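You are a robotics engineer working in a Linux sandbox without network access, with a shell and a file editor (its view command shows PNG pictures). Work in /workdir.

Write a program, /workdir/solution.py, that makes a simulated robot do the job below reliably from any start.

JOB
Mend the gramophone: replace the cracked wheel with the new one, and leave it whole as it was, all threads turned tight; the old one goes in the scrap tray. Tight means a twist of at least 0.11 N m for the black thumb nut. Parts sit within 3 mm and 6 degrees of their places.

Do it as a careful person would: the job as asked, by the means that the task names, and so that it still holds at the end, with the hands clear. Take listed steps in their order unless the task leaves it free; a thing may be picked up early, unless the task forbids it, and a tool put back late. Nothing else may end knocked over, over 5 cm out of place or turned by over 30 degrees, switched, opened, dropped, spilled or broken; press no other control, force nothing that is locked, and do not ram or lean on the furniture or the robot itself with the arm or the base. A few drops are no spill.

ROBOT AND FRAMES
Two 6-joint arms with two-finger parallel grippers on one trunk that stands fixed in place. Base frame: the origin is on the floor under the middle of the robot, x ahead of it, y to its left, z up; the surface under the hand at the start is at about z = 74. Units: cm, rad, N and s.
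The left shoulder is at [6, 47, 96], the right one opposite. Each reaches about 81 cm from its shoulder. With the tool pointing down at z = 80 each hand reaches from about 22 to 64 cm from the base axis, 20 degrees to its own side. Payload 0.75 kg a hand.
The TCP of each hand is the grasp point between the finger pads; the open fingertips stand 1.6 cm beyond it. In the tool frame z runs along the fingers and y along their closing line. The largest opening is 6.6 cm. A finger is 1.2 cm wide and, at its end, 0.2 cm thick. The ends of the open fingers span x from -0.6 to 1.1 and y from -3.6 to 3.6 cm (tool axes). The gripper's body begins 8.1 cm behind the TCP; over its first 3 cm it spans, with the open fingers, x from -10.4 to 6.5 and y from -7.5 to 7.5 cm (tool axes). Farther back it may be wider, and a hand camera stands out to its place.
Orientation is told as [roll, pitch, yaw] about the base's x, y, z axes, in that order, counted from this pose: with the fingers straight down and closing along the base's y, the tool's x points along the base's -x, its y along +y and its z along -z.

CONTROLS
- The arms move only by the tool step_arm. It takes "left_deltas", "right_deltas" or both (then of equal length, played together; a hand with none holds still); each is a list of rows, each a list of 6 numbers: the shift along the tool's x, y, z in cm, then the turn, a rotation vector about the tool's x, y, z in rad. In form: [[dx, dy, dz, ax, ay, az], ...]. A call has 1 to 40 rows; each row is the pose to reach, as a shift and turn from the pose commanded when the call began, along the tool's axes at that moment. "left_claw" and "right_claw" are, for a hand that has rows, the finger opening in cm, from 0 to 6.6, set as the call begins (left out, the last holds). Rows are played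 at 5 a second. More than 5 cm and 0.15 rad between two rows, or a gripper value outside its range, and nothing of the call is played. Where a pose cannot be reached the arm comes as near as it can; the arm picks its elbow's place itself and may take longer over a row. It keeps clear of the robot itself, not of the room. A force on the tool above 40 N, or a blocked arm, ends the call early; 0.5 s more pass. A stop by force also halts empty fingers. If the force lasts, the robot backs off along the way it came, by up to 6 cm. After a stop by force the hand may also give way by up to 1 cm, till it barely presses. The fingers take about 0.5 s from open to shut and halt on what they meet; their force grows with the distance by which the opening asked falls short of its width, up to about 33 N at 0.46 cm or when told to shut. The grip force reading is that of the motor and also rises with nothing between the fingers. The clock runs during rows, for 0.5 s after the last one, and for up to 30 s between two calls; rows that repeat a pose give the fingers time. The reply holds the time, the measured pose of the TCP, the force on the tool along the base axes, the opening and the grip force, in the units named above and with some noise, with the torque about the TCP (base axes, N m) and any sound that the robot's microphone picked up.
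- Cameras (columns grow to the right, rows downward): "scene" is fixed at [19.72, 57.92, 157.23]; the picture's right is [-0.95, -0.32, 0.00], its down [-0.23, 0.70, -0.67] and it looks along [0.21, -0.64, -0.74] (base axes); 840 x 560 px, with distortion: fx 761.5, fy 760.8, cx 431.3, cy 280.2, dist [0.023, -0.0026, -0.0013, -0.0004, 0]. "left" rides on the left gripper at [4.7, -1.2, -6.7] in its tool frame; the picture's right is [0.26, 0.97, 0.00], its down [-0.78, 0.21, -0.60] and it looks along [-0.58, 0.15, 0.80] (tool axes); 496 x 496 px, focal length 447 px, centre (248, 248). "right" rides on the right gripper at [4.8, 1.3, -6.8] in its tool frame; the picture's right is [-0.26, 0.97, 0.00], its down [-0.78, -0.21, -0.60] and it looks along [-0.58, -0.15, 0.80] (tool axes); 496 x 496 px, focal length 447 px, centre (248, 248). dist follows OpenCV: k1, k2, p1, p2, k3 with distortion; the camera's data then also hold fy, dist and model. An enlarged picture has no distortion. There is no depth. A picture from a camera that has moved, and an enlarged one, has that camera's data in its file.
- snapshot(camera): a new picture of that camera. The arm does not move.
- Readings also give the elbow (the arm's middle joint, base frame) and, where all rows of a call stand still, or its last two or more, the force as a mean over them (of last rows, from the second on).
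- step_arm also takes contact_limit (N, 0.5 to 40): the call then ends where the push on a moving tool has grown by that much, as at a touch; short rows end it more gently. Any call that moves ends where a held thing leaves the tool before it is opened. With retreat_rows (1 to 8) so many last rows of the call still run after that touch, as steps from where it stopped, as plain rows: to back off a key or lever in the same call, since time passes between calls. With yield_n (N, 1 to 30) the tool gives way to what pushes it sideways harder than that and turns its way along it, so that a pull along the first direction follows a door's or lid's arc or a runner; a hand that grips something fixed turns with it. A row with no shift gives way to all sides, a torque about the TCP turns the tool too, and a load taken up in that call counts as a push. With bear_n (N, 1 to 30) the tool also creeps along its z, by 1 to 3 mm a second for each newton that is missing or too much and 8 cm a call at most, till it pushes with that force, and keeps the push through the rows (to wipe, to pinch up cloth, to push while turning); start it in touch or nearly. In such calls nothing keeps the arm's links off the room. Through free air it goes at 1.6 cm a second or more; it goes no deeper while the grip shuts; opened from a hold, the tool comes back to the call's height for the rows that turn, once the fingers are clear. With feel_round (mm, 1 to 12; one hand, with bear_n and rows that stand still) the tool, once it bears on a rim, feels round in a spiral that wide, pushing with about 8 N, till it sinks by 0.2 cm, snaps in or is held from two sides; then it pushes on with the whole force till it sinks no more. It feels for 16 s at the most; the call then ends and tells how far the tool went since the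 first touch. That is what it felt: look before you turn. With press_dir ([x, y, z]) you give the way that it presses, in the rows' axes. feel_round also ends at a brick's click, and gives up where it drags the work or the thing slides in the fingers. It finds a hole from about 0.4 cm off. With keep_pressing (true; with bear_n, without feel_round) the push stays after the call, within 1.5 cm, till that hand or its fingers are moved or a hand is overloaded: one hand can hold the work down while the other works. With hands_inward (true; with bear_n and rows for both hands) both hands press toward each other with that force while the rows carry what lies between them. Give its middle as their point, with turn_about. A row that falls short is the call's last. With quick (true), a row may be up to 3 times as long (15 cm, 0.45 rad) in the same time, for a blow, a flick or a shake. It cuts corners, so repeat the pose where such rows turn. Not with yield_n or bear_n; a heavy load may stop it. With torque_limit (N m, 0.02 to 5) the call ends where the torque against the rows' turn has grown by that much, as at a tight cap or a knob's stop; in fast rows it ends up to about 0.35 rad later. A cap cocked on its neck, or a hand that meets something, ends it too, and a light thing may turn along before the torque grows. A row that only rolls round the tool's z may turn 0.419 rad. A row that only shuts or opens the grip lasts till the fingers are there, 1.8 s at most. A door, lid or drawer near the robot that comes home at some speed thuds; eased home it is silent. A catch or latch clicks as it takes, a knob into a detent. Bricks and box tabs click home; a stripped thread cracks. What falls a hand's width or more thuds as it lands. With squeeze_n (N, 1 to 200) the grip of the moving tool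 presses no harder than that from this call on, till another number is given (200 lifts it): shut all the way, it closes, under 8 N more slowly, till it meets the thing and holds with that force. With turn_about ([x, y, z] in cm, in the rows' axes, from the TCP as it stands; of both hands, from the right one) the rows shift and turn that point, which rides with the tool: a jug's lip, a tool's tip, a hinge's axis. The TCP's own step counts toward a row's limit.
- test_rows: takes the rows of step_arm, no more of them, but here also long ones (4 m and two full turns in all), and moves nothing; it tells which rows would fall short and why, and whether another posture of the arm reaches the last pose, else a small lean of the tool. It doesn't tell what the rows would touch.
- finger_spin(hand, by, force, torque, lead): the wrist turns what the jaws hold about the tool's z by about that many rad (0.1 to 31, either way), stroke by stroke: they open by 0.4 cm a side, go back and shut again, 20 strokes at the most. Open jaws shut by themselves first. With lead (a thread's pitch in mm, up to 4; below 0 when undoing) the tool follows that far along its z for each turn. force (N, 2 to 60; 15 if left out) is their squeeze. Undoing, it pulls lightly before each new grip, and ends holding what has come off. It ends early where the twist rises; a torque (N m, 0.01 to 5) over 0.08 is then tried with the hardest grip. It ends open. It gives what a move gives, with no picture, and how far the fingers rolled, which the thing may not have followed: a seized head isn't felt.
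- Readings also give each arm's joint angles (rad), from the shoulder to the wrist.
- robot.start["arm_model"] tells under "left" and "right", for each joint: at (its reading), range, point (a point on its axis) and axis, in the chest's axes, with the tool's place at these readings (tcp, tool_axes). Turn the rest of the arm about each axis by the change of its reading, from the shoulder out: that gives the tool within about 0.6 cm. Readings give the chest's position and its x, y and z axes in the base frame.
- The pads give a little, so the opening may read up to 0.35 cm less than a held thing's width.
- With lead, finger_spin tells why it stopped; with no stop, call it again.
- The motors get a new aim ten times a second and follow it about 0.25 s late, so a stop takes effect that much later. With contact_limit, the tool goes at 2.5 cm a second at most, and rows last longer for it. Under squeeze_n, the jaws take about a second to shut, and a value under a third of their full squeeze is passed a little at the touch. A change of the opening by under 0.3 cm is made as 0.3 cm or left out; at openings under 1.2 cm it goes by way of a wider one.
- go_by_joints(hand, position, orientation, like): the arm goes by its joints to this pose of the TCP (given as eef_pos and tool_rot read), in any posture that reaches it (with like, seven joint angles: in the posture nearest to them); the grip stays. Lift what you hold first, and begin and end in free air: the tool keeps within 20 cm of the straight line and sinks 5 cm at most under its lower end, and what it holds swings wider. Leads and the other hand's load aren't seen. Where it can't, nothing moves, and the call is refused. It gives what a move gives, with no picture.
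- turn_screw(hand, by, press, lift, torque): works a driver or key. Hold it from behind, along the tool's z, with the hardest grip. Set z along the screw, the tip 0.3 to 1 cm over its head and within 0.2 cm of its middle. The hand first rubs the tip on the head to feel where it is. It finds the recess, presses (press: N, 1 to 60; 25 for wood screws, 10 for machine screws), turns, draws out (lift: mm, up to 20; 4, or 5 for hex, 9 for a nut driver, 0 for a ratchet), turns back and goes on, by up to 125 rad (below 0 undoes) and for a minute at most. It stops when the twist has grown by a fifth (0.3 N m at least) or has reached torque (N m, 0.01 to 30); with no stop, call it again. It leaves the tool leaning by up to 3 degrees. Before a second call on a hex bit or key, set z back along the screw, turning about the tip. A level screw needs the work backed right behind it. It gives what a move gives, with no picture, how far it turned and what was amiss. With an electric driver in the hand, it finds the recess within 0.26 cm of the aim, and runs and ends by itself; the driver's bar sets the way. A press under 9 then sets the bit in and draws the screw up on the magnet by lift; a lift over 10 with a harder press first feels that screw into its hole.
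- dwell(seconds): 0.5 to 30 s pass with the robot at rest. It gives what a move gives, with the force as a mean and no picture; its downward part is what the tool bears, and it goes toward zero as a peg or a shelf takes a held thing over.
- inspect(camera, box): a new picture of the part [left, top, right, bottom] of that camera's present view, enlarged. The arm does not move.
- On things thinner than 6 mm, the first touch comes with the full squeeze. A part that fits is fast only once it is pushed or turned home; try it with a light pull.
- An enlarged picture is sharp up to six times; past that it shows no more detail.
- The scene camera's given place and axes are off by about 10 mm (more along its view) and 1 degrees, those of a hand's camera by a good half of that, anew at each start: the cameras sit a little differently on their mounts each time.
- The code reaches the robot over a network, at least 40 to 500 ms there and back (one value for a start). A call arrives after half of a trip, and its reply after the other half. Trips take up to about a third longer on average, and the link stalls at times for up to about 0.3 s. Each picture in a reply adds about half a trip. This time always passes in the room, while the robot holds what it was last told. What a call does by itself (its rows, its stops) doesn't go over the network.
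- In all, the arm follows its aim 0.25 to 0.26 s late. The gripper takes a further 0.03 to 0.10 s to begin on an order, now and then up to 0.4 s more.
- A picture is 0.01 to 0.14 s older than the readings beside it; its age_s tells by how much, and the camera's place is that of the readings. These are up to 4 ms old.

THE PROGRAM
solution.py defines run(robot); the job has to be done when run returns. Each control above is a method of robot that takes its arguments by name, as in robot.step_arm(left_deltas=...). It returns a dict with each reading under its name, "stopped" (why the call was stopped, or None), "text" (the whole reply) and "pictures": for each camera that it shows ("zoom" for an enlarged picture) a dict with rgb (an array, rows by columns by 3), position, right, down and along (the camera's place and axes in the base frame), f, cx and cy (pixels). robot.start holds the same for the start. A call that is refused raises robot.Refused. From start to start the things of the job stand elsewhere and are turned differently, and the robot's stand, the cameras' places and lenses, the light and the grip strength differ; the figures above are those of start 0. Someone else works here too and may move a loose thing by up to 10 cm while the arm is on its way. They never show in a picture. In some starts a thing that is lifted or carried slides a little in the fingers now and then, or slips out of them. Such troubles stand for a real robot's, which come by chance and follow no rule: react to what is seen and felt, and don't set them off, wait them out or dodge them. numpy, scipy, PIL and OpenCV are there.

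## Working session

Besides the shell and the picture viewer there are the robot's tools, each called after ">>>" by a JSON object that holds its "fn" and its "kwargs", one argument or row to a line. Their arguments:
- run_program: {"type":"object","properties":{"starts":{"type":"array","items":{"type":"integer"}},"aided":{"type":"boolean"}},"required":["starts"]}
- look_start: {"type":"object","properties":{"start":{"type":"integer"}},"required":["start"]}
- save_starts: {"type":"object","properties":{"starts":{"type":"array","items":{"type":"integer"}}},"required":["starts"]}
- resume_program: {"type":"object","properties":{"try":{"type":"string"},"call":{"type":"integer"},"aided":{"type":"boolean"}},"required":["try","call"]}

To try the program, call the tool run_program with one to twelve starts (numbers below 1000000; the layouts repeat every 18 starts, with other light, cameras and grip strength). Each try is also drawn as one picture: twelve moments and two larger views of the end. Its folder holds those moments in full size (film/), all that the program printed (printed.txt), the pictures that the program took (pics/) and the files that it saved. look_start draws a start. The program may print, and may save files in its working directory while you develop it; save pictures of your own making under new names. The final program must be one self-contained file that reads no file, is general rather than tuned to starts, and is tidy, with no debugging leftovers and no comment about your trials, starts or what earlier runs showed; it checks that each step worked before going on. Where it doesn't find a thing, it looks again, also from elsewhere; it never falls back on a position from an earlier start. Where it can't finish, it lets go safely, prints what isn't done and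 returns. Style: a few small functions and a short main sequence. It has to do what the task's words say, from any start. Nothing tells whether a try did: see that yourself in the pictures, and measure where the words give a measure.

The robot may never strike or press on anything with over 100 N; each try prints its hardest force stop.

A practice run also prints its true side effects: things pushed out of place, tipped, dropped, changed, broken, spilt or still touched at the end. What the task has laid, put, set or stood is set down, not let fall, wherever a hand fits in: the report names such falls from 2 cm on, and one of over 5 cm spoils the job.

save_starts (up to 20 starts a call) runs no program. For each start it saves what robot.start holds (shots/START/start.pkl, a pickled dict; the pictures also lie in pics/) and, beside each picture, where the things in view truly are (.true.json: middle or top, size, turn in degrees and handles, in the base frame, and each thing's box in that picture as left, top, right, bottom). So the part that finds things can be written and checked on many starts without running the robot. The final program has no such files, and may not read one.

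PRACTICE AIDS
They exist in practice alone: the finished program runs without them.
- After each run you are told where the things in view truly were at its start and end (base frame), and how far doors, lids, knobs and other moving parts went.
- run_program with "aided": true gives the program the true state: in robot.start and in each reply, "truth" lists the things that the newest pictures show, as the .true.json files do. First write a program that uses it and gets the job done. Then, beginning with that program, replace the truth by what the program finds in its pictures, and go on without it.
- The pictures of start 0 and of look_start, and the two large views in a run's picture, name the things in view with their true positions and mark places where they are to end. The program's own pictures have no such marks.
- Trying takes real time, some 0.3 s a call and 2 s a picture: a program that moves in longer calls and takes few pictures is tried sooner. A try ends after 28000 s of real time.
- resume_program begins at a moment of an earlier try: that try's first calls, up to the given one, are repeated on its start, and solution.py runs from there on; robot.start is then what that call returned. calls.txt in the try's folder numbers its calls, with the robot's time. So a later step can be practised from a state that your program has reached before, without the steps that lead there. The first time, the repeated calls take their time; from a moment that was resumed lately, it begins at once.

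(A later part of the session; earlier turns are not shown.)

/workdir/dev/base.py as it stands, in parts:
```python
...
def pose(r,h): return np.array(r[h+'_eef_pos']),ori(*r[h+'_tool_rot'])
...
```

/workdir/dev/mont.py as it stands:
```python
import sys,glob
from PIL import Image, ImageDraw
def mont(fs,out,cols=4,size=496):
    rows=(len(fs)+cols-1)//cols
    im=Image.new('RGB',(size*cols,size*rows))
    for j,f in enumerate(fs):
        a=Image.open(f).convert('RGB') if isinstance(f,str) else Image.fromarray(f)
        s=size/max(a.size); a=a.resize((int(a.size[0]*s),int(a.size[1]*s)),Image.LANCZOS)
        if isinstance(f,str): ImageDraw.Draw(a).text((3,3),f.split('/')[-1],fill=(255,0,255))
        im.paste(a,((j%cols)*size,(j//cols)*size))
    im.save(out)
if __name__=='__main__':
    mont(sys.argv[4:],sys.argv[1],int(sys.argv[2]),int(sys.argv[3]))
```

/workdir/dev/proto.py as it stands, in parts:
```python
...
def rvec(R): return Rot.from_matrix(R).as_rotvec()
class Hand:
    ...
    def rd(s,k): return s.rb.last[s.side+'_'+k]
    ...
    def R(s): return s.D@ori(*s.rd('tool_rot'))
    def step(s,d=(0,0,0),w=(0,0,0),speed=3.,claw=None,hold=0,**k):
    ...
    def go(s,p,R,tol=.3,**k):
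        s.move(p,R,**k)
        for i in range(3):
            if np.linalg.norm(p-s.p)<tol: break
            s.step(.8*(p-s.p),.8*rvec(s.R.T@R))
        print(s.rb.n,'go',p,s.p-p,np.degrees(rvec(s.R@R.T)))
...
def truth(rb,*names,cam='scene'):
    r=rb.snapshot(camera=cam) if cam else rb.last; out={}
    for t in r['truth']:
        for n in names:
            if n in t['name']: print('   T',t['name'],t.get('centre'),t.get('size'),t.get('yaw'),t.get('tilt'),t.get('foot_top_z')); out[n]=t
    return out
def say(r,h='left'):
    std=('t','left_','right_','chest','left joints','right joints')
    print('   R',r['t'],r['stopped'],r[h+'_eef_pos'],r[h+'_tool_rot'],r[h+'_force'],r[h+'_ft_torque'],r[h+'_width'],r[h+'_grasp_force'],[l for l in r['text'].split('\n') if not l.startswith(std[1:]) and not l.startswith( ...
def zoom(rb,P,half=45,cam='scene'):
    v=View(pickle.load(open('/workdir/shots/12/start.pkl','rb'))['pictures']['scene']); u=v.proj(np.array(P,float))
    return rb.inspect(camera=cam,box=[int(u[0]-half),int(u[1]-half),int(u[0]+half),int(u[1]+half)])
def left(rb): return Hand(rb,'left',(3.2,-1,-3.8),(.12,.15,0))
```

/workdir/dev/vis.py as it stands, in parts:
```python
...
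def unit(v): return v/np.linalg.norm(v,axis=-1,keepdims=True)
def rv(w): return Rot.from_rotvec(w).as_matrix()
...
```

>>> {"fn": "run_program", "kwargs": {
  "starts": [12],
  "aided": true
}}

```text
start 12: the program ran to its end; ended at 90 s after 55 calls; force stops 0; side effects: gram nut is still touched; picture: runs/008_start12/film.png
truly, at the start (base frame, cm): new wheel middle [34.2, -11.2, 75.2], turned -18.0 degrees; gramophone platter middle [43.5, 10.5, 82.6], turned -90.0 degrees; brass spacer middle [43.5, 10.5, 85.2], turned -90.0 degrees; black thumb nut middle [43.5, 10.5, 86.7], turned -90.0 degrees; scrap tray inside top [48.4, -18.4, 74.4], turned -100.0 degrees; spares board middle [33.5, -17.0, 74.4], turned -89.0 degrees; red portable gramophone middle [43.5, 8.0, 80.4], turned -90.0 degrees; scrap tray middle [48.4, -18.4, 75.5], turned -100.0 degrees
truly, at the end (base frame, cm): new wheel middle [34.2, -11.2, 75.2], turned -18.0 degrees; gramophone platter middle [43.4, 10.6, 82.6], turned -90.0 degrees; brass spacer middle [43.4, 10.6, 85.2], turned -90.0 degrees; black thumb nut middle [43.4, 10.6, 87.7], turned 76.0 degrees; scrap tray inside top [48.4, -18.4, 74.4], turned -100.0 degrees; red portable gramophone middle [43.4, 8.1, 80.4], turned -90.0 degrees; gramophone leaflet middle [69.7, 14.5, 87.3], turned -100.0 degrees; scrap tray middle [48.4, -18.4, 75.5], turned -100.0 degrees; spares board middle [33.5, -17.0, 74.4], turned -89.0 degrees
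 0.12]
      [-0.12  0.05  0.12]
      [0.02 0.11 0.1 ]
      [ 0.19 -0.08  0.1 ]
      [ 0.05 -0.14  0.12]
      [-0.14  0.08  0.1 ]
35 down [43.5  10.5  87.97] [ 0.14 -0.08 -0.1 ] [-0.608  0.182] [4.9, -4.5, -1.4]
   R 52.7 None [43.52, 10.28, 87.87] [0.06, 0.002, 2.653] [5.0, -3.3, 0.1] [-0.02, 0.01, -0.04] 2.63 32.5 []
   R 56.3 None [43.45, 10.21, 87.92] [0.054, 0.03, 2.157] [-0.7, 1.9, -0.1] [-0.27, 0.05, -0.09] 2.6 32.9 []
   R 57.6 None [43.39, 10.29, 87.94] [0.054, 0.024, 2.164] [0.0, -0.7, -8.9] [-0.23, -0.21, -0.02] 2.6 33.1 []
   T black thumb nut [43.4, 10.6, 87.1] [2.8, 2.8, 1.6] 160.0 0 [86.3, 87.9]
   T red portable gramophone [43.4, 8.1, 80.4] [27.0, 22.0, 12.8] -90.0 0 [74.0, 86.8]
      [0.   0.03 0.08]
40 down [43.5  10.5  88.06] [ 0.   -0.03 -0.08] [-0.962  0.532] [3.2, -2.9, -0.1]
   R 63.0 None [43.44, 10.35, 87.96] [0.058, -0.003, 2.655] [6.5, -5.1, 0.7] [0.32, -0.02, 0.03] 2.6 32.0 []
   R 66.6 None [43.38, 10.33, 88.04] [0.056, 0.024, 2.157] [2.2, -1.5, 0.2] [-0.13, 0.23, -0.08] 2.6 32.6 []
   R 68.0 None [43.36, 10.34, 88.06] [0.056, 0.023, 2.166] [0.1, 0.4, -11.9] [-0.25, -0.16, -0.06] 2.6 33.3 []
   T black thumb nut [43.4, 10.6, 87.2] [2.8, 2.8, 1.6] 132.0 0 [86.4, 88.0]
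   T red portable gramophone [43.4, 8.1, 80.4] [27.0, 22.0, 12.8] -90.0 0 [74.0, 86.7]
      [0.   0.04 0.06]
45 down [43.5  10.5  88.15] [ 0.   -0.04 -0.06] [-0.992  0.483] [1.9, -1.6, -1.4]
   R 73.8 None [43.4, 10.37, 88.09] [0.06, -0.005, 2.656] [5.8, -4.5, 1.1] [0.13, 0.08, 0.02] 2.6 32.8 []
   R 77.4 None [43.36, 10.35, 88.16] [0.056, 0.022, 2.159] [1.4, -0.3, -0.6] [-0.17, 0.14, -0.1] 2.6 33.2 []
   R 78.7 None [43.35, 10.36, 88.18] [0.056, 0.021, 2.166] [5.5, -4.3, -4.3] [-0.27, -0.02, -0.07] 2.6 33.1 []
   T black thumb nut [43.4, 10.6, 87.3] [2.8, 2.8, 1.6] 104.0 0 [86.4, 88.1]
   T red portable gramophone [43.4, 8.1, 80.4] [27.0, 22.0, 12.8] -90.0 0 [74.0, 86.7]
      [ 0.04 -0.01 -0.03]
50 down [43.5  10.5  88.24] [-0.04  0.01  0.03] [-0.886  0.417] [4.7, -4.9, -1.4]
   R 84.6 None [43.37, 10.42, 88.27] [0.059, -0.005, 2.663] [0.9, -1.7, 0.4] [-0.06, -0.05, 0.06] 2.6 32.9 []
   R 88.2 None [43.35, 10.42, 88.39] [0.054, 0.023, 2.159] [-2.0, 2.4, 0.2] [-0.1, -0.03, -0.04] 2.6 33.4 []
   R 89.6 None [43.3, 10.46, 88.68] [0.056, 0.016, 2.166] [1.4, -0.8, -2.0] [0.04, 0.06, -0.04] 2.6 33.0 []
   T black thumb nut [43.4, 10.6, 87.7] [2.8, 2.8, 1.6] 76.0 2 [86.8, 88.6]
   T red portable gramophone [43.4, 8.1, 80.4] [27.0, 22.0, 12.8] -90.0 0 [74.0, 86.7]
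```

```bash
cd /workdir; cut -c1-130 runs/008*/printed.txt | head -60
```

```text
2 go [43.5 10.5 91. ] [ 0.13  0.08 -0.17] [ 0.077  0.228 -0.263]
      [-0.27  0.35 -1.07]
      [0.03 0.1  0.12]
      [ 0.13 -0.2   0.4 ]
      [ 0.01 -0.04  0.43]
8 down [43.5 10.5 87.7] [-0.01  0.04 -0.43] [-0.778  0.355] [-0.3, 0.3, 1.7]
      [ 0.01 -0.04  0.43]
8 down [43.5 10.5 87.7] [-0.01  0.04 -0.43] [-0.778  0.355] [-0.3, 0.3, 1.7]
   R 11.8 None [43.26, 10.45, 87.28] [0.058, -0.007, 2.651] [-2.1, 0.5, -0.6] [0.0, -0.06, -0.01] 2.66 32.9 []
   R 15.4 None [43.33, 10.49, 87.36] [0.052, 0.021, 2.154] [0.5, 0.7, 5.1] [-0.07, -0.13, -0.07] 2.66 33.0 []
   R 16.8 None [43.31, 10.5, 87.37] [0.054, 0.021, 2.161] [1.9, -1.5, -0.7] [0.0, -0.1, -0.07] 2.66 33.1 []
   T black thumb nut [43.5, 10.5, 86.8] [2.8, 2.8, 1.6] -118.0 0 [86.0, 87.6]
   T red portable gramophone [43.5, 8.0, 80.4] [27.0, 22.0, 12.8] -90.0 0 [74.0, 86.7]
      [ 0.06 -0.13  0.52]
      [ 0.1  -0.09  0.52]
      [ 0.02 -0.02  0.52]
16 down [43.5  10.5  87.79] [-0.02  0.02 -0.52] [-0.699  0.44 ] [1.0, -0.2, -0.8]
   R 25.0 None [43.19, 10.46, 87.28] [0.056, -0.011, 2.658] [1.8, -1.3, 0.2] [0.05, 0.04, 0.07] 2.66 32.9 []
   R 28.5 None [43.3, 10.57, 87.37] [0.058, 0.017, 2.159] [2.8, -0.9, 1.0] [0.03, 0.06, -0.09] 2.66 33.0 []
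   R 29.9 None [43.28, 10.58, 87.38] [0.058, 0.016, 2.168] [-0.6, 2.4, -5.4] [-0.07, -0.1, -0.11] 2.66 33.4 []
   T black thumb nut [43.5, 10.5, 86.9] [2.8, 2.8, 1.6] -146.0 0 [86.1, 87.7]
   T red portable gramophone [43.5, 8.0, 80.4] [27.0, 22.0, 12.8] -90.0 0 [74.0, 86.7]
      [ 0.18 -0.14  0.46]
      [0.06 0.02 0.46]
23 down [43.5  10.5  87.88] [-0.06 -0.02 -0.46] [-0.864  0.272] [1.1, -1.0, -0.8]
   R 37.4 None [43.27, 10.46, 87.42] [0.06, -0.009, 2.655] [-0.1, 1.0, -0.4] [-0.12, -0.07, 0.05] 2.66 33.0 []
   R 40.9 None [43.32, 10.5, 87.54] [0.054, 0.019, 2.157] [2.4, 0.5, 0.4] [-0.12, 0.01, -0.11] 2.66 33.7 []
   R 42.3 None [43.3, 10.51, 87.55] [0.054, 0.017, 2.164] [0.4, 0.4, -9.6] [-0.07, -0.12, -0.05] 2.66 32.7 []
   T black thumb nut [43.5, 10.5, 87.0] [2.8, 2.8, 1.6] -174.0 0 [86.2, 87.8]
   T red portable gramophone [43.5, 8.0, 80.4] [27.0, 22.0, 12.8] -90.0 0 [74.0, 86.7]
      [-0.15  0.08  0.12]
      [-0.12  0.05  0.12]
      [0.02 0.11 0.1 ]
      [ 0.19 -0.08  0.1 ]
      [ 0.05 -0.14  0.12]
      [-0.14  0.08  0.1 ]
35 down [43.5  10.5  87.97] [ 0.14 -0.08 -0.1 ] [-0.608  0.182] [4.9, -4.5, -1.4]
   R 52.7 None [43.52, 10.28, 87.87] [0.06, 0.002, 2.653] [5.0, -3.3, 0.1] [-0.02, 0.01, -0.04] 2.63 32.5 []
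   R 56.3 None [43.45, 10.21, 87.92] [0.054, 0.03, 2.157] [-0.7, 1.9, -0.1] [-0.27, 0.05, -0.09] 2.6 32.9 []
   R 57.6 None [43.39, 10.29, 87.94] [0.054, 0.024, 2.164] [0.0, -0.7, -8.9] [-0.23, -0.21, -0.02] 2.6 33.1 []
   T black thumb nut [43.4, 10.6, 87.1] [2.8, 2.8, 1.6] 160.0 0 [86.3, 87.9]
   T red portable gramophone [43.4, 8.1, 80.4] [27.0, 22.0, 12.8] -90.0 0 [74.0, 86.8]
      [0.   0.03 0.08]
40 down [43.5  10.5  88.06] [ 0.   -0.03 -0.08] [-0.962  0.532] [3.2, -2.9, -0.1]
   R 63.0 None [43.44, 10.35, 87.96] [0.058, -0.003, 2.655] [6.5, -5.1, 0.7] [0.32, -0.02, 0.03] 2.6 32.0 []
   R 66.6 None [43.38, 10.33, 88.04] [0.056, 0.024, 2.157] [2.2, -1.5, 0.2] [-0.13, 0.23, -0.08] 2.6 32.6 []
   R 68.0 None [43.36, 10.34, 88.06] [0.056, 0.023, 2.166] [0.1, 0.4, -11.9] [-0.25, -0.16, -0.06] 2.6 33.3 []
   T black thumb nut [43.4, 10.6, 87.2] [2.8, 2.8, 1.6] 132.0 0 [86.4, 88.0]
   T red portable gramophone [43.4, 8.1, 80.4] [27.0, 22.0, 12.8] -90.0 0 [74.0, 86.7]
      [0.   0.04 0.06]
45 down [43.5  10.5  88.15] [ 0.   -0.04 -0.06] [-0.992  0.483] [1.9, -1.6, -1.4]
   R 73.8 None [43.4, 10.37, 88.09] [0.06, -0.005, 2.656] [5.8, -4.5, 1.1] [0.13, 0.08, 0.02] 2.6 32.8 []
   R 77.4 None [43.36, 10.35, 88.16] [0.056, 0.022, 2.159] [1.4, -0.3, -0.6] [-0.17, 0.14, -0.1] 2.6 33.2 []
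   R 78.7 None [43.35, 10.36, 88.18] [0.056, 0.021, 2.166] [5.5, -4.3, -4.3] [-0.27, -0.02, -0.07] 2.6 33.1 []
   T black thumb nut [43.4, 10.6, 87.3] [2.8, 2.8, 1.6] 104.0 0 [86.4, 88.1]
   T red portable gramophone [43.4, 8.1, 80.4] [27.0, 22.0, 12.8] -90.0 0 [74.0, 86.7]
      [ 0.04 -0.01 -0.03]
50 down [43.5  10.5  88.24] [-0.04  0.01  0.03] [-0.886  0.417] [4.7, -4.9, -1.4]
   R 84.6 None [43.37, 10.42, 88.27] [0.059, -0.005, 2.663] [0.9, -1.7, 0.4] [-0.06, -0.05, 0.06] 2.6 32.9 []
   R 88.2 None [43.35, 10.42, 88.39] [0.054, 0.023, 2.159] [-2.0, 2.4, 0.2] [-0.1, -0.03, -0.04] 2.6 33.4 []
```

```bash
cd /workdir; cat > solution.py <<'E'
import sys; sys.path.insert(0,'/workdir/dev')
from proto import *
def run(robot):
    rb=Log(robot); h='left'
    p0,R0_=pose(rb.last,h)
    st={'p':p0+[0.3,-0.3,0.9],'R':ori()}
    def cmd(poses,**k):
        rows=[list(map(float,np.r_[st['R'].T@(p-st['p']),0,0,0])) for p in poses]
        r=rb.step_arm(left_deltas=rows,**k); st['p']=poses[-1]; return r
    tp=np.array([43.5,10.5,93]); cmd([st['p']+(tp-st['p'])*(i+1)/8 for i in range(8)])
    rad=unit(np.array([37.5,-36.5,0])); tan=np.cross(Z,rad)
    offs=[Z*2,-Z*2,rad*2,-rad*2,tan*2,-tan*2,(Z+tan-rad)*.5,-(Z+tan+rad)*.5]
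    v1=Z+.7*tan
    pats={'none':[], 'hold':[0*Z]*6,
      'fast':[v1*a*(-1)**i for i,a in enumerate(np.linspace(.8,0,9))],
      'slow':[v1*a*(-1)**i for i,a in enumerate(np.linspace(.7,0,6)) for _ in range(2)],
      'rad':[(rad+tan)*a*(-1)**i for i,a in enumerate(np.linspace(.3,0,9))],
      'mix':[(.5*rad+.7*tan+Z)*a*(-1)**i for i,a in enumerate(np.linspace(.7,0,13))]}
    for name,pat in pats.items():
        E=[]
        for o in offs:
            r=cmd([tp+o,tp+o,tp+o*.5,tp]+[tp+d for d in pat]); e=pose(r,h)[0]-tp; E.append([e@rad,e@tan,e[2]])
        print(name,np.mean(E,0),np.std(E,0),np.ptp(E,axis=0))
E
```

```text
(no output)
```

>>> {"fn": "run_program", "kwargs": {
  "starts": [12,1,5],
  "aided": true
}}

```text
start 12: the program ran to its end; ended at 146 s after 49 calls; force stops 0; side effects: none; picture: runs/009_start12/film.png
truly, at the start (base frame, cm): new wheel middle [34.2, -11.2, 75.2], turned -18.0 degrees; gramophone platter middle [43.5, 10.5, 82.6], turned -90.0 degrees; brass spacer middle [43.5, 10.5, 85.2], turned -90.0 degrees; black thumb nut middle [43.5, 10.5, 86.7], turned -90.0 degrees; scrap tray inside top [48.4, -18.4, 74.4], turned -100.0 degrees; spares board middle [33.5, -17.0, 74.4], turned -89.0 degrees; red portable gramophone middle [43.5, 8.0, 80.4], turned -90.0 degrees; scrap tray middle [48.4, -18.4, 75.5], turned -100.0 degrees
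truly, at the end (base frame, cm): new wheel middle [34.2, -11.2, 75.2], turned -18.0 degrees; gramophone platter middle [43.5, 10.5, 82.6], turned -90.0 degrees; brass spacer middle [43.5, 10.5, 85.2], turned -90.0 degrees; black thumb nut middle [43.5, 10.5, 86.7], turned -90.0 degrees; scrap tray inside top [48.4, -18.4, 74.4], turned -100.0 degrees; red portable gramophone middle [43.5, 8.0, 80.4], turned -90.0 degrees; gramophone leaflet middle [69.7, 14.5, 87.3], turned -100.0 degrees; spares board middle [33.5, -17.0, 74.4], turned -89.0 degrees; scrap tray middle [48.4, -18.4, 75.5], turned -100.0 degrees
none [-0.824 -0.046 -1.336] [0.179 0.104 0.373] [0.446 0.408 1.21 ]
hold [-0.859 -0.103 -1.394] [0.178 0.162 0.429] [0.566 0.51  1.31 ]
fast [-0.803  0.038 -1.225] [0.094 0.064 0.349] [0.288 0.18  1.16 ]
slow [-0.843 -0.091 -1.308] [0.109 0.118 0.376] [0.323 0.332 1.19 ]
rad [-0.776 -0.058 -1.405] [0.084 0.106 0.321] [0.273 0.399 0.98 ]
mix [-0.79   0.046 -1.373] [0.111 0.07  0.278] [0.348 0.265 1.05 ]

start 1: the program ran to its end; ended at 170 s after 49 calls; force stops 0; side effects: none; picture: runs/009_start1/film.png
truly, at the start (base frame, cm): new wheel middle [33.8, -15.8, 75.4], turned -28.0 degrees; gramophone platter middle [43.5, 10.5, 82.6], turned -90.0 degrees; brass spacer middle [43.5, 10.5, 85.2], turned -90.0 degrees; black thumb nut middle [43.5, 10.5, 86.7], turned -90.0 degrees; scrap tray inside top [50.0, -15.7, 74.4], turned -70.0 degrees; spares board middle [30.8, -19.8, 74.4], turned -98.0 degrees; scrap tray middle [50.0, -15.7, 75.5], turned -70.0 degrees; red portable gramophone middle [43.5, 8.0, 80.4], turned -90.0 degrees
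truly, at the end (base frame, cm): new wheel middle [33.8, -15.8, 75.4], turned -28.0 degrees; gramophone platter middle [43.5, 10.5, 82.6], turned -90.0 degrees; brass spacer middle [43.5, 10.5, 85.2], turned -90.0 degrees; black thumb nut middle [43.5, 10.5, 86.7], turned -90.0 degrees; scrap tray inside top [50.0, -15.7, 74.4], turned -70.0 degrees; red portable gramophone middle [43.5, 8.0, 80.4], turned -90.0 degrees; gramophone leaflet middle [70.6, 6.3, 87.3], turned -94.0 degrees; spares board middle [30.8, -19.8, 74.4], turned -98.0 degrees; scrap tray middle [50.0, -15.7, 75.5], turned -70.0 degrees
none [-0.838 -0.097 -1.516] [0.163 0.182 0.37 ] [0.538 0.489 1.21 ]
hold [-0.82  -0.116 -1.344] [0.157 0.131 0.389] [0.53  0.342 1.05 ]
fast [-0.701  0.068 -1.288] [0.073 0.091 0.329] [0.24  0.243 1.07 ]
slow [-0.742 -0.055 -1.28 ] [0.084 0.063 0.38 ] [0.303 0.214 1.17 ]
rad [-0.742 -0.024 -1.407] [0.092 0.107 0.265] [0.277 0.394 0.9  ]
mix [-0.775 -0.017 -1.54 ] [0.066 0.096 0.319] [0.211 0.289 1.07 ]

start 5: the program ran to its end; ended at 155 s after 49 calls; force stops 0; side effects: none; picture: runs/009_start5/film.png
truly, at the start (base frame, cm): new wheel middle [32.7, -21.0, 75.2], turned 50.0 degrees; gramophone platter middle [43.5, 10.5, 82.6], turned -90.0 degrees; brass spacer middle [43.5, 10.5, 85.2], turned -90.0 degrees; black thumb nut middle [43.5, 10.5, 86.7], turned -90.0 degrees; scrap tray inside top [47.0, -18.6, 74.4], turned -84.0 degrees; spares board middle [34.3, -14.8, 74.4], turned -84.0 degrees; red portable gramophone middle [43.5, 8.0, 80.4], turned -90.0 degrees; scrap tray middle [47.0, -18.6, 75.5], turned -84.0 degrees
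truly, at the end (base frame, cm): new wheel middle [32.7, -21.0, 75.2], turned 50.0 degrees; gramophone platter middle [43.5, 10.5, 82.6], turned -90.0 degrees; brass spacer middle [43.5, 10.5, 85.2], turned -90.0 degrees; black thumb nut middle [43.5, 10.5, 86.7], turned -90.0 degrees; scrap tray inside top [47.0, -18.6, 74.4], turned -84.0 degrees; red portable gramophone middle [43.5, 8.0, 80.4], turned -90.0 degrees; gramophone leaflet middle [70.4, 15.9, 87.3], turned -88.0 degrees; spares board middle [34.3, -14.8, 74.4], turned -84.0 degrees; scrap tray middle [47.0, -18.6, 75.5], turned -84.0 degrees
none [-0.825 -0.1   -1.116] [0.18  0.187 0.384] [0.494 0.565 1.29 ]
hold [-0.813 -0.109 -1.085] [0.184 0.171 0.419] [0.561 0.547 1.44 ]
fast [-0.726  0.035 -1.204] [0.154 0.06  0.391] [0.411 0.191 1.25 ]
slow [-0.818 -0.07  -1.251] [0.061 0.066 0.294] [0.199 0.235 0.84 ]
rad [-0.781 -0.003 -1.32 ] [0.08  0.107 0.269] [0.303 0.339 0.89 ]
mix [-0.769  0.019 -1.339] [0.082 0.055 0.23 ] [0.249 0.148 0.86 ]
```

```bash
cd /workdir; cat > solution.py <<'E'
import sys; sys.path.insert(0,'/workdir/dev')
from proto import *
def kstep(s,p,R,K,hold):
    d=p-s.p; w=rvec(s.R.T@R); Rr=ori(*s.rd('tool_rot'))
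    wrist=s.p-20*Rr[:,2]; dw=d-20*((Rr@rv(w))[:,2]-Rr[:,2])
    side=unit(np.cross(Z,wrist-s.sh)); axes=np.array([Z,side,side]); piv=np.array([s.sh,s.sh,s.rd('elbow')])
    dq=np.linalg.solve(np.cross(axes,wrist-piv).T,dw); k=np.array(K)*1e-3*np.clip(dq/.003,-1,1)
    Rc=rv(-.025*side)@Rr
    kick=np.r_[Rc.T@(np.cross(axes,s.p-piv).T@k),Rc.T@(axes.T@k)]
    row=np.r_[Rc.T@d,w]; n=int(np.ceil(np.linalg.norm(d)/1.0+1e-6))
    rows=[row*(i+1)/n+kick for i in range(n)]+[row+kick]*hold+[row]
    s.rb.step_arm(left_deltas=[r.tolist() for r in rows]); return dq
def run(robot):
    rb=Log(robot); L=Hand(rb,'left')
    tp=np.array([43.5,10.5,93]); L.go(tp,ori())
    rad=unit(np.array([37.5,-36.5,0])); tan=np.cross(Z,rad)
    for K,hold in (((0,0,0),0),((4,7,4),1),((6,10,6),1),((6,10,2),2)):
        E=[]; g=np.random.default_rng(1); DQ=[]
        for t in range(8):
            p=tp+g.normal(size=3)*[.7,.7,1.2]; e=[]
            for i in range(4):
                DQ.append(kstep(L,p,ori(),K,hold)); x=L.p-p; e.append([x@rad,x@tan,x[2]])
            E.append(e)
        DQ=np.array(DQ).reshape(8,4,3)*1e3
        print(K,hold,*np.sqrt(np.mean(np.square(E),0)).round(2),'short',np.mean(DQ[:,1]*np.sign(DQ[:,0]),0).round(1))
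E
```

```text
(no output)
```

>>> {"fn": "run_program", "kwargs": {
  "starts": [12,1,5],
  "aided": true
}}

```text
start 12: the program ran to its end; ended at 158 s after 130 calls; force stops 0; side effects: none; picture: runs/010_start12/film.png
truly, at the start (base frame, cm): new wheel middle [34.2, -11.2, 75.2], turned -18.0 degrees; gramophone platter middle [43.5, 10.5, 82.6], turned -90.0 degrees; brass spacer middle [43.5, 10.5, 85.2], turned -90.0 degrees; black thumb nut middle [43.5, 10.5, 86.7], turned -90.0 degrees; scrap tray inside top [48.4, -18.4, 74.4], turned -100.0 degrees; spares board middle [33.5, -17.0, 74.4], turned -89.0 degrees; red portable gramophone middle [43.5, 8.0, 80.4], turned -90.0 degrees; scrap tray middle [48.4, -18.4, 75.5], turned -100.0 degrees
truly, at the end (base frame, cm): new wheel middle [34.2, -11.2, 75.2], turned -18.0 degrees; gramophone platter middle [43.5, 10.5, 82.6], turned -90.0 degrees; brass spacer middle [43.5, 10.5, 85.2], turned -90.0 degrees; black thumb nut middle [43.5, 10.5, 86.7], turned -90.0 degrees; scrap tray inside top [48.4, -18.4, 74.4], turned -100.0 degrees; red portable gramophone middle [43.5, 8.0, 80.4], turned -90.0 degrees; gramophone leaflet middle [69.7, 14.5, 87.3], turned -100.0 degrees; spares board middle [33.5, -17.0, 74.4], turned -89.0 degrees; scrap tray middle [48.4, -18.4, 75.5], turned -100.0 degrees
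2 go [43.5 10.5 93. ] [ 0.09  0.03 -0.05] [-0.115  0.286  0.115]
(0, 0, 0) 0 [0.24 0.31 0.54] [0.09 0.09 0.27] [0.06 0.09 0.09] [0.05 0.13 0.12] short [ 5.5 12.8  8.8]
(4, 7, 4) 1 [0.17 0.16 0.51] [0.1 0.1 0.2] [0.16 0.08 0.12] [0.11 0.06 0.2 ] short [ 1.1 11.1  5.4]
(6, 10, 6) 1 [0.17 0.12 0.33] [0.06 0.1  0.12] [0.17 0.08 0.16] [0.13 0.06 0.16] short [0.4 5.7 4.4]
(6, 10, 2) 2 [0.16 0.2  0.28] [0.14 0.08 0.12] [0.17 0.08 0.1 ] [0.09 0.05 0.16] short [-2.7  5.9  6.9]

start 1: the program ran to its end; ended at 219 s after 130 calls; force stops 0; side effects: none; picture: runs/010_start1/film.png
truly, at the start (base frame, cm): new wheel middle [33.8, -15.8, 75.4], turned -28.0 degrees; gramophone platter middle [43.5, 10.5, 82.6], turned -90.0 degrees; brass spacer middle [43.5, 10.5, 85.2], turned -90.0 degrees; black thumb nut middle [43.5, 10.5, 86.7], turned -90.0 degrees; scrap tray inside top [50.0, -15.7, 74.4], turned -70.0 degrees; spares board middle [30.8, -19.8, 74.4], turned -98.0 degrees; scrap tray middle [50.0, -15.7, 75.5], turned -70.0 degrees; red portable gramophone middle [43.5, 8.0, 80.4], turned -90.0 degrees
truly, at the end (base frame, cm): new wheel middle [33.8, -15.8, 75.4], turned -28.0 degrees; gramophone platter middle [43.5, 10.5, 82.6], turned -90.0 degrees; brass spacer middle [43.5, 10.5, 85.2], turned -90.0 degrees; black thumb nut middle [43.5, 10.5, 86.7], turned -90.0 degrees; scrap tray inside top [50.0, -15.7, 74.4], turned -70.0 degrees; red portable gramophone middle [43.5, 8.0, 80.4], turned -90.0 degrees; spares board middle [30.8, -19.8, 74.4], turned -98.0 degrees; gramophone leaflet middle [70.6, 6.3, 87.3], turned -94.0 degrees; scrap tray middle [50.0, -15.7, 75.5], turned -70.0 degrees
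2 go [43.5 10.5 93. ] [-0.15 -0.03 -0.08] [0.114 0.172 0.114]
(0, 0, 0) 0 [0.19 0.37 0.63] [0.12 0.09 0.28] [0.18 0.11 0.18] [0.14 0.1  0.14] short [ 6.5 12.7  5.7]
(4, 7, 4) 1 [0.16 0.19 0.5 ] [0.1  0.07 0.16] [0.09 0.11 0.09] [0.07 0.08 0.14] short [ 2.1 11.7  5.7]
(6, 10, 6) 1 [0.16 0.17 0.34] [0.11 0.1  0.16] [0.1  0.12 0.14] [0.06 0.1  0.12] short [-0.1  6.9  7.1]
(6, 10, 2) 2 [0.19 0.13 0.27] [0.12 0.11 0.24] [0.15 0.1  0.2 ] [0.1  0.08 0.12] short [0.3 2.6 3.9]

start 5: the program ran to its end; ended at 181 s after 130 calls; force stops 0; side effects: none; picture: runs/010_start5/film.png
truly, at the start (base frame, cm): new wheel middle [32.7, -21.0, 75.2], turned 50.0 degrees; gramophone platter middle [43.5, 10.5, 82.6], turned -90.0 degrees; brass spacer middle [43.5, 10.5, 85.2], turned -90.0 degrees; black thumb nut middle [43.5, 10.5, 86.7], turned -90.0 degrees; scrap tray inside top [47.0, -18.6, 74.4], turned -84.0 degrees; spares board middle [34.3, -14.8, 74.4], turned -84.0 degrees; red portable gramophone middle [43.5, 8.0, 80.4], turned -90.0 degrees; scrap tray middle [47.0, -18.6, 75.5], turned -84.0 degrees
truly, at the end (base frame, cm): new wheel middle [32.7, -21.0, 75.2], turned 50.0 degrees; gramophone platter middle [43.5, 10.5, 82.6], turned -90.0 degrees; brass spacer middle [43.5, 10.5, 85.2], turned -90.0 degrees; black thumb nut middle [43.5, 10.5, 86.7], turned -90.0 degrees; scrap tray inside top [47.0, -18.6, 74.4], turned -84.0 degrees; red portable gramophone middle [43.5, 8.0, 80.4], turned -90.0 degrees; gramophone leaflet middle [70.4, 15.9, 87.3], turned -88.0 degrees; spares board middle [34.3, -14.8, 74.4], turned -84.0 degrees; scrap tray middle [47.0, -18.6, 75.5], turned -84.0 degrees
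2 go [43.5 10.5 93. ] [-0.14 -0.1  -0.06] [-0.286  0.287 -0.228]
(0, 0, 0) 0 [0.12 0.34 0.63] [0.07 0.11 0.33] [0.13 0.1  0.11] [0.08 0.07 0.25] short [4.9 9.1 3.6]
(4, 7, 4) 1 [0.17 0.17 0.65] [0.13 0.08 0.15] [0.17 0.08 0.21] [0.08 0.08 0.23] short [ 1.3 10.7  1.3]
(6, 10, 6) 1 [0.17 0.08 0.37] [0.13 0.07 0.16] [0.12 0.03 0.16] [0.09 0.05 0.17] short [0.  7.4 3.9]
(6, 10, 2) 2 [0.18 0.11 0.29] [0.1  0.11 0.21] [0.16 0.09 0.16] [0.15 0.1  0.19] short [-0.5  4.8  4.4]
```

```bash
cd /workdir; cat >> dev/proto.py <<'E'
def kstep(s,p,R,speed=1.5,K=(5,11,4),**kw):
    d=p-s.p; w=rvec(s.R.T@R); Rr=ori(*s.rd('tool_rot'))
    wrist=s.p-20*Rr[:,2]; dw=d-20*((Rr@rv(w))[:,2]-Rr[:,2])
    side=unit(np.cross(Z,wrist-s.sh)); axes=np.array([Z,side,side]); piv=np.array([s.sh,s.sh,s.rd('elbow')])
    dq=np.linalg.solve(np.cross(axes,wrist-piv).T,dw); k=np.array(K)*1e-3*np.clip(dq/[.002,.004,.008],-1,1)
    Rc=rv(-.025*side)@Rr
    kick=np.r_[Rc.T@(np.cross(axes,s.p-piv).T@k),Rc.T@(axes.T@k)]
    row=np.r_[Rc.T@d,w]; n=int(max(np.ceil(np.linalg.norm(d)/speed+1e-6),np.ceil(np.linalg.norm(w)/.12)))
    rows=[row*(i+1)/n+kick for i in range(n)]+[row+kick]+[row]
    if 'claw' in kw: kw[s.side+'_claw']=kw.pop('claw')
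    r=s.rb.step_arm(**{s.side+'_deltas':[r.tolist() for r in rows]},**kw)
    if r['stopped']: print('STOP',r['stopped'])
    return r
def settle(s,p,R,tol=.13,n=6,**kw):
    for i in range(n):
        kstep(s,p,R,**kw); e=p-s.p
        if np.hypot(*e[:2])<tol and abs(e[2])<tol*1.3: break
    print(s.rb.n,'settle',p,s.p-p,np.degrees(s.R[:2,2]),s.rd('force'),s.rd('width'),i)
E
cat > solution.py <<'E'
import sys; sys.path.insert(0,'/workdir/dev')
from proto import *
def run(robot):
    rb=Log(robot); L=left(rb); A=ori()
    L.step((0,0,3),speed=1); L.step(w=(0,0,2.1)); settle(L,S+[0,0,92],A); rb.snapshot(camera='left'); zoom(rb,S+[0,0,87])
    settle(L,S+[0,0,89.5],A); truth(rb,'nut',cam='left')
    P=S+[-12,17,0]
    settle(L,P+[0,0,90],A,1,speed=3); settle(L,P+[0,0,78],A,.3,speed=2); truth(rb,'nut',cam='left'); settle(L,P+[0,0,75.6],A,n=2); truth(rb,'nut',cam=None)
    L.step(claw=4.5); settle(L,P+[0,0,81],A,1); truth(rb,'nut',cam='left'); settle(L,P+[0,0,90],A,1,speed=3)
    settle(L,S+[0,0,90],A,.3,speed=3,claw=3.4); rb.snapshot(camera='left'); settle(L,S+[0,0,86.5],A); say(L.step(claw=0))
    settle(L,S+[0,0,90],A,.3,speed=.7); truth(rb,'spacer',cam='left');  zoom(rb,S+[0,0,87])
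    P=S+[-12,25,0]
    settle(L,P+[0,0,90],A,1,speed=3); settle(L,P+[0,0,78],A,.3,speed=2); truth(rb,'spacer',cam='left'); settle(L,P+[0,0,75.6],A,n=2); truth(rb,'spacer',cam=None)
    L.step(claw=4.5); settle(L,P+[0,0,81],A,1); truth(rb,'spacer',cam='left'); settle(L,P+[0,0,90],A,1,speed=3)
    settle(L,S+[0,0,90],A,.3,speed=3,claw=5); rb.snapshot(camera='left'); settle(L,S+[0,0,85.0],A); say(L.step(claw=0)); rb.snapshot(camera='left')
    for z in (87,89,93):
        settle(L,S+[0,0,z],A,.3,speed=.7,n=3); truth(rb,'platter','portable',cam=None)
    rb.snapshot(camera='left'); zoom(rb,S+[0,0,85],90)
    P=S+[2,22.5,0]
    settle(L,P+[0,0,93],A,1,speed=2); settle(L,P+[0,0,81],A,.3,speed=2); truth(rb,'platter',cam='left'); settle(L,P+[0,0,78.2],A,n=2); truth(rb,'platter',cam=None)
    L.step(claw=6.6); settle(L,P+[0,0,90],A,1); truth(rb,'platter',cam='left')
    settle(L,S+[-10,0,98],A,.3,speed=3); truth(rb,'wheel','cap','portable',cam='left'); zoom(rb,S+[-2,2,82],60)
    settle(L,S+[-6,3,90],A,.3,speed=3); rb.snapshot(camera='left')
    settle(L,S+[-2,8,91],ori(0,0,-1.5),.3,speed=3); rb.snapshot(camera='left')
E
```

```text
(no output)
```

>>> {"fn": "resume_program", "kwargs": {
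  "try": "008_start12",
  "call": 53,
  "aided": true
}}

```text
start 12: the program ran to its end; ended at 180 s after 74 calls; force stops 0; side effects: none; picture: runs/011_start12/film.png
truly, at the start (base frame, cm): new wheel middle [34.2, -11.2, 75.2], turned -18.0 degrees; gramophone platter middle [43.5, 10.5, 82.6], turned -90.0 degrees; brass spacer middle [43.5, 10.5, 85.2], turned -90.0 degrees; black thumb nut middle [43.5, 10.5, 86.7], turned -90.0 degrees; scrap tray inside top [48.4, -18.4, 74.4], turned -100.0 degrees; spares board middle [33.5, -17.0, 74.4], turned -89.0 degrees; red portable gramophone middle [43.5, 8.0, 80.4], turned -90.0 degrees; scrap tray middle [48.4, -18.4, 75.5], turned -100.0 degrees
truly, at the end (base frame, cm): new wheel middle [34.2, -11.2, 75.2], turned -18.0 degrees; gramophone platter middle [45.2, 32.9, 76.0], turned -91.0 degrees; white retaining cap middle [39.6, 14.4, 81.9], turned -90.0 degrees; cracked wheel middle [39.6, 14.4, 80.8], turned -90.0 degrees; scrap tray inside top [48.4, -18.4, 74.4], turned -100.0 degrees; red portable gramophone middle [43.4, 8.1, 80.4], turned -90.0 degrees; gramophone leaflet middle [69.7, 14.5, 87.3], turned -100.0 degrees; spares board middle [33.5, -17.0, 74.4], turned -89.0 degrees; scrap tray middle [48.4, -18.4, 75.5], turned -100.0 degrees
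, 2.3, 1.2] -92.0 2 [74.0, 75.3]
40 settle [31.5 35.5 81. ] [-0.02  0.47 -0.31] [0.188 0.243] [-1.7, 0.7, -0.3] 4.48 0
   T brass spacer [31.2, 35.2, 74.6] [2.4, 2.3, 1.2] -92.0 0 [74.0, 75.2]
42 settle [31.5 35.5 90. ] [ 0.23 -0.28 -0.18] [-0.279 -0.04 ] [0.0, -0.1, -0.9] 4.48 0
45 settle [43.5 10.5 90. ] [ 0.08 -0.08  0.2 ] [ 0.31  -0.447] [4.4, -4.9, 0.4] 4.98 2
48 settle [43.5 10.5 85. ] [0.   0.02 0.13] [ 0.014 -0.043] [-6.1, 4.7, 0.2] 4.98 1
   R 148.5 None [43.4, 10.4, 85.15] [-0.054, 0.019, 0.063] [-4.0, 2.9, 0.4] [-0.05, 0.05, -0.03] 3.56 32.6 []
52 settle [43.5 10.5 87. ] [0.   0.05 0.04] [0.029 0.066] [1.7, -1.7, -3.2] 3.56 1
   T gramophone platter [43.5, 10.5, 84.5] [16.9, 16.9, 4.0] -90.0 0 [82.5, 86.5]
   T red portable gramophone [43.4, 8.1, 80.4] [27.0, 22.0, 12.8] -90.0 0 [74.0, 86.7]
53 settle [43.5 10.5 89. ] [0.   0.02 0.09] [-0.212  0.185] [-0.1, 0.6, -3.4] 3.56 0
   T gramophone platter [43.5, 10.5, 86.5] [16.9, 16.9, 4.0] -90.0 0 [84.5, 88.6]
   T red portable gramophone [43.4, 8.1, 80.4] [27.0, 22.0, 12.8] -90.0 0 [74.0, 86.7]
54 settle [43.5 10.5 93. ] [ 0.11 -0.14 -0.29] [-0.108 -0.155] [2.3, -1.2, -3.8] 3.56 0
   T gramophone platter [43.6, 10.3, 90.2] [16.9, 16.9, 4.0] -90.0 0 [88.1, 92.2]
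   T red portable gramophone [43.4, 8.1, 80.4] [27.0, 22.0, 12.8] -90.0 0 [74.0, 86.7]
57 settle [45.5 33.  93. ] [-0.1  -0.03  0.83] [ 0.343 -1.311] [4.4, -1.8, -2.8] 3.56 0
58 settle [45.5 33.  81. ] [ 0.08 -0.24  0.36] [ 0.414 -0.215] [2.1, -1.1, -2.2] 3.56 0
   T gramophone platter [45.4, 32.6, 78.9] [16.9, 16.9, 4.0] -91.0 1 [76.6, 81.1]
61 settle [45.5 33.  78.2] [-0.08  0.    0.24] [ 0.293 -0.213] [-3.7, 1.1, 6.0] 3.56 1
   T gramophone platter [45.2, 32.8, 76.0] [16.9, 16.9, 4.0] -91.0 0 [74.0, 78.0]
63 settle [45.5 33.  90. ] [ 0.22  0.23 -1.04] [-1.18   0.581] [2.6, -0.5, -1.7] 6.55 0
   T gramophone platter [45.2, 32.9, 76.0] [16.9, 16.9, 4.0] -91.0 0 [74.0, 78.0]
67 settle [33.5 10.5 98. ] [-0.05 -0.07 -0.36] [-0.215  0.072] [2.9, -4.5, 1.1] 6.55 2
   T new wheel [34.2, -11.2, 75.2] [5.1, 5.0, 1.0] -18.0 17 [73.8, 76.6]
   T white retaining cap [39.6, 14.4, 81.9] [1.5, 1.5, 1.2] -90.0 0 [81.3, 82.5]
   T cracked wheel [39.6, 14.4, 80.8] [5.1, 5.0, 1.0] -90.0 0 [80.3, 81.3]
   T red portable gramophone [43.4, 8.1, 80.4] [27.0, 22.0, 12.8] -90.0 0 [74.0, 86.7]
71 settle [37.5 13.5 90. ] [-0.29 -0.03  0.11] [-0.124 -0.091] [-1.7, 0.9, 0.0] 6.55 1
73 settle [41.5 18.5 91. ] [-0.09  0.02 -0.3 ] [-0.801  0.425] [-3.3, 2.3, -1.1] 6.55 0
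```

```bash
cd /workdir; cut -c1-130 runs/011*/printed.txt | head -34; python3 dev/mont.py pics/m.png 5 400 $(ls runs/011*/pics/*.png | tail -20)
```

```text
4 settle [43.5 10.5 92. ] [0.01 0.03 0.05] [0.122 0.188] [1.2, -0.9, -1.4] 2.6 1
11 settle [43.5 10.5 89.5] [ 0.08 -0.08  0.1 ] [ 0.417 -0.33 ] [2.8, -4.3, -0.1] 2.6 4
   T black thumb nut [43.6, 10.4, 88.6] [2.8, 2.8, 1.6] -45.0 1 [87.8, 89.5]
13 settle [31.5 27.5 90. ] [0.49 0.18 0.99] [ 0.842 -0.962] [3.0, -1.5, -0.8] 2.6 0
15 settle [31.5 27.5 78. ] [-0.09  0.03 -0.01] [0.017 0.013] [3.6, -2.2, -2.2] 2.6 1
   T black thumb nut [31.4, 27.4, 77.0] [2.8, 2.8, 1.6] -46.0 0 [76.2, 77.9]
17 settle [31.5 27.5 75.6] [0.   0.03 0.16] [ 0.128 -0.157] [3.0, -1.3, -0.8] 2.6 0
   T black thumb nut [31.4, 27.4, 74.9] [2.8, 2.8, 1.6] -46.0 1 [74.0, 75.7]
19 settle [31.5 27.5 81. ] [-0.28  0.35 -0.19] [-0.493  0.583] [-2.2, 1.6, -0.3] 4.51 0
   T black thumb nut [31.3, 27.3, 74.8] [2.8, 2.8, 1.6] -48.0 0 [74.0, 75.6]
21 settle [31.5 27.5 90. ] [ 0.37 -0.38 -0.08] [ 0.306 -0.045] [3.8, -2.4, -0.2] 4.51 0
23 settle [43.5 10.5 90. ] [0.   0.07 0.01] [-0.201  0.352] [-5.7, 5.5, -0.5] 3.42 1
26 settle [43.5 10.5 86.5] [ 0.1  -0.02 -0.12] [ 0.188 -0.044] [4.3, -3.4, 2.4] 3.42 1
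   R 120.5 None [43.48, 10.38, 86.38] [-0.055, 0.016, 0.068] [4.8, -4.1, 3.5] [0.18, 0.02, 0.01] 2.27 32.7 []
29 settle [43.5 10.5 90. ] [-0.06  0.02  0.09] [-0.107 -0.04 ] [2.7, -2.7, -0.4] 2.27 1
   T brass spacer [43.3, 10.5, 88.9] [2.4, 2.3, 1.2] -90.0 0 [88.3, 89.5]
32 settle [31.5 35.5 90. ] [ 0.22 -0.42  1.16] [ 0.73  -1.421] [3.8, -0.7, -0.4] 2.27 0
35 settle [31.5 35.5 78. ] [ 0.05 -0.03 -0.06] [ 0.303 -0.216] [-1.5, 0.2, -0.7] 2.27 2
   T brass spacer [31.2, 35.3, 76.8] [2.4, 2.3, 1.2] -92.0 2 [76.2, 77.5]
38 settle [31.5 35.5 75.6] [ 0.07 -0.01  0.14] [-0.28  -0.326] [-4.6, 3.7, 12.5] 2.27 1
   T brass spacer [31.2, 35.2, 74.6] [2.4, 2.3, 1.2] -92.0 2 [74.0, 75.3]
40 settle [31.5 35.5 81. ] [-0.02  0.47 -0.31] [0.188 0.243] [-1.7, 0.7, -0.3] 4.48 0
   T brass spacer [31.2, 35.2, 74.6] [2.4, 2.3, 1.2] -92.0 0 [74.0, 75.2]
42 settle [31.5 35.5 90. ] [ 0.23 -0.28 -0.18] [-0.279 -0.04 ] [0.0, -0.1, -0.9] 4.48 0
45 settle [43.5 10.5 90. ] [ 0.08 -0.08  0.2 ] [ 0.31  -0.447] [4.4, -4.9, 0.4] 4.98 2
48 settle [43.5 10.5 85. ] [0.   0.02 0.13] [ 0.014 -0.043] [-6.1, 4.7, 0.2] 4.98 1
   R 148.5 None [43.4, 10.4, 85.15] [-0.054, 0.019, 0.063] [-4.0, 2.9, 0.4] [-0.05, 0.05, -0.03] 3.56 32.6 []
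52 settle [43.5 10.5 87. ] [0.   0.05 0.04] [0.029 0.066] [1.7, -1.7, -3.2] 3.56 1
   T gramophone platter [43.5, 10.5, 84.5] [16.9, 16.9, 4.0] -90.0 0 [82.5, 86.5]
   T red portable gramophone [43.4, 8.1, 80.4] [27.0, 22.0, 12.8] -90.0 0 [74.0, 86.7]
53 settle [43.5 10.5 89. ] [0.   0.02 0.09] [-0.212  0.185] [-0.1, 0.6, -3.4] 3.56 0
   T gramophone platter [43.5, 10.5, 86.5] [16.9, 16.9, 4.0] -90.0 0 [84.5, 88.6]
   T red portable gramophone [43.4, 8.1, 80.4] [27.0, 22.0, 12.8] -90.0 0 [74.0, 86.7]
54 settle [43.5 10.5 93. ] [ 0.11 -0.14 -0.29] [-0.108 -0.155] [2.3, -1.2, -3.8] 3.56 0
```

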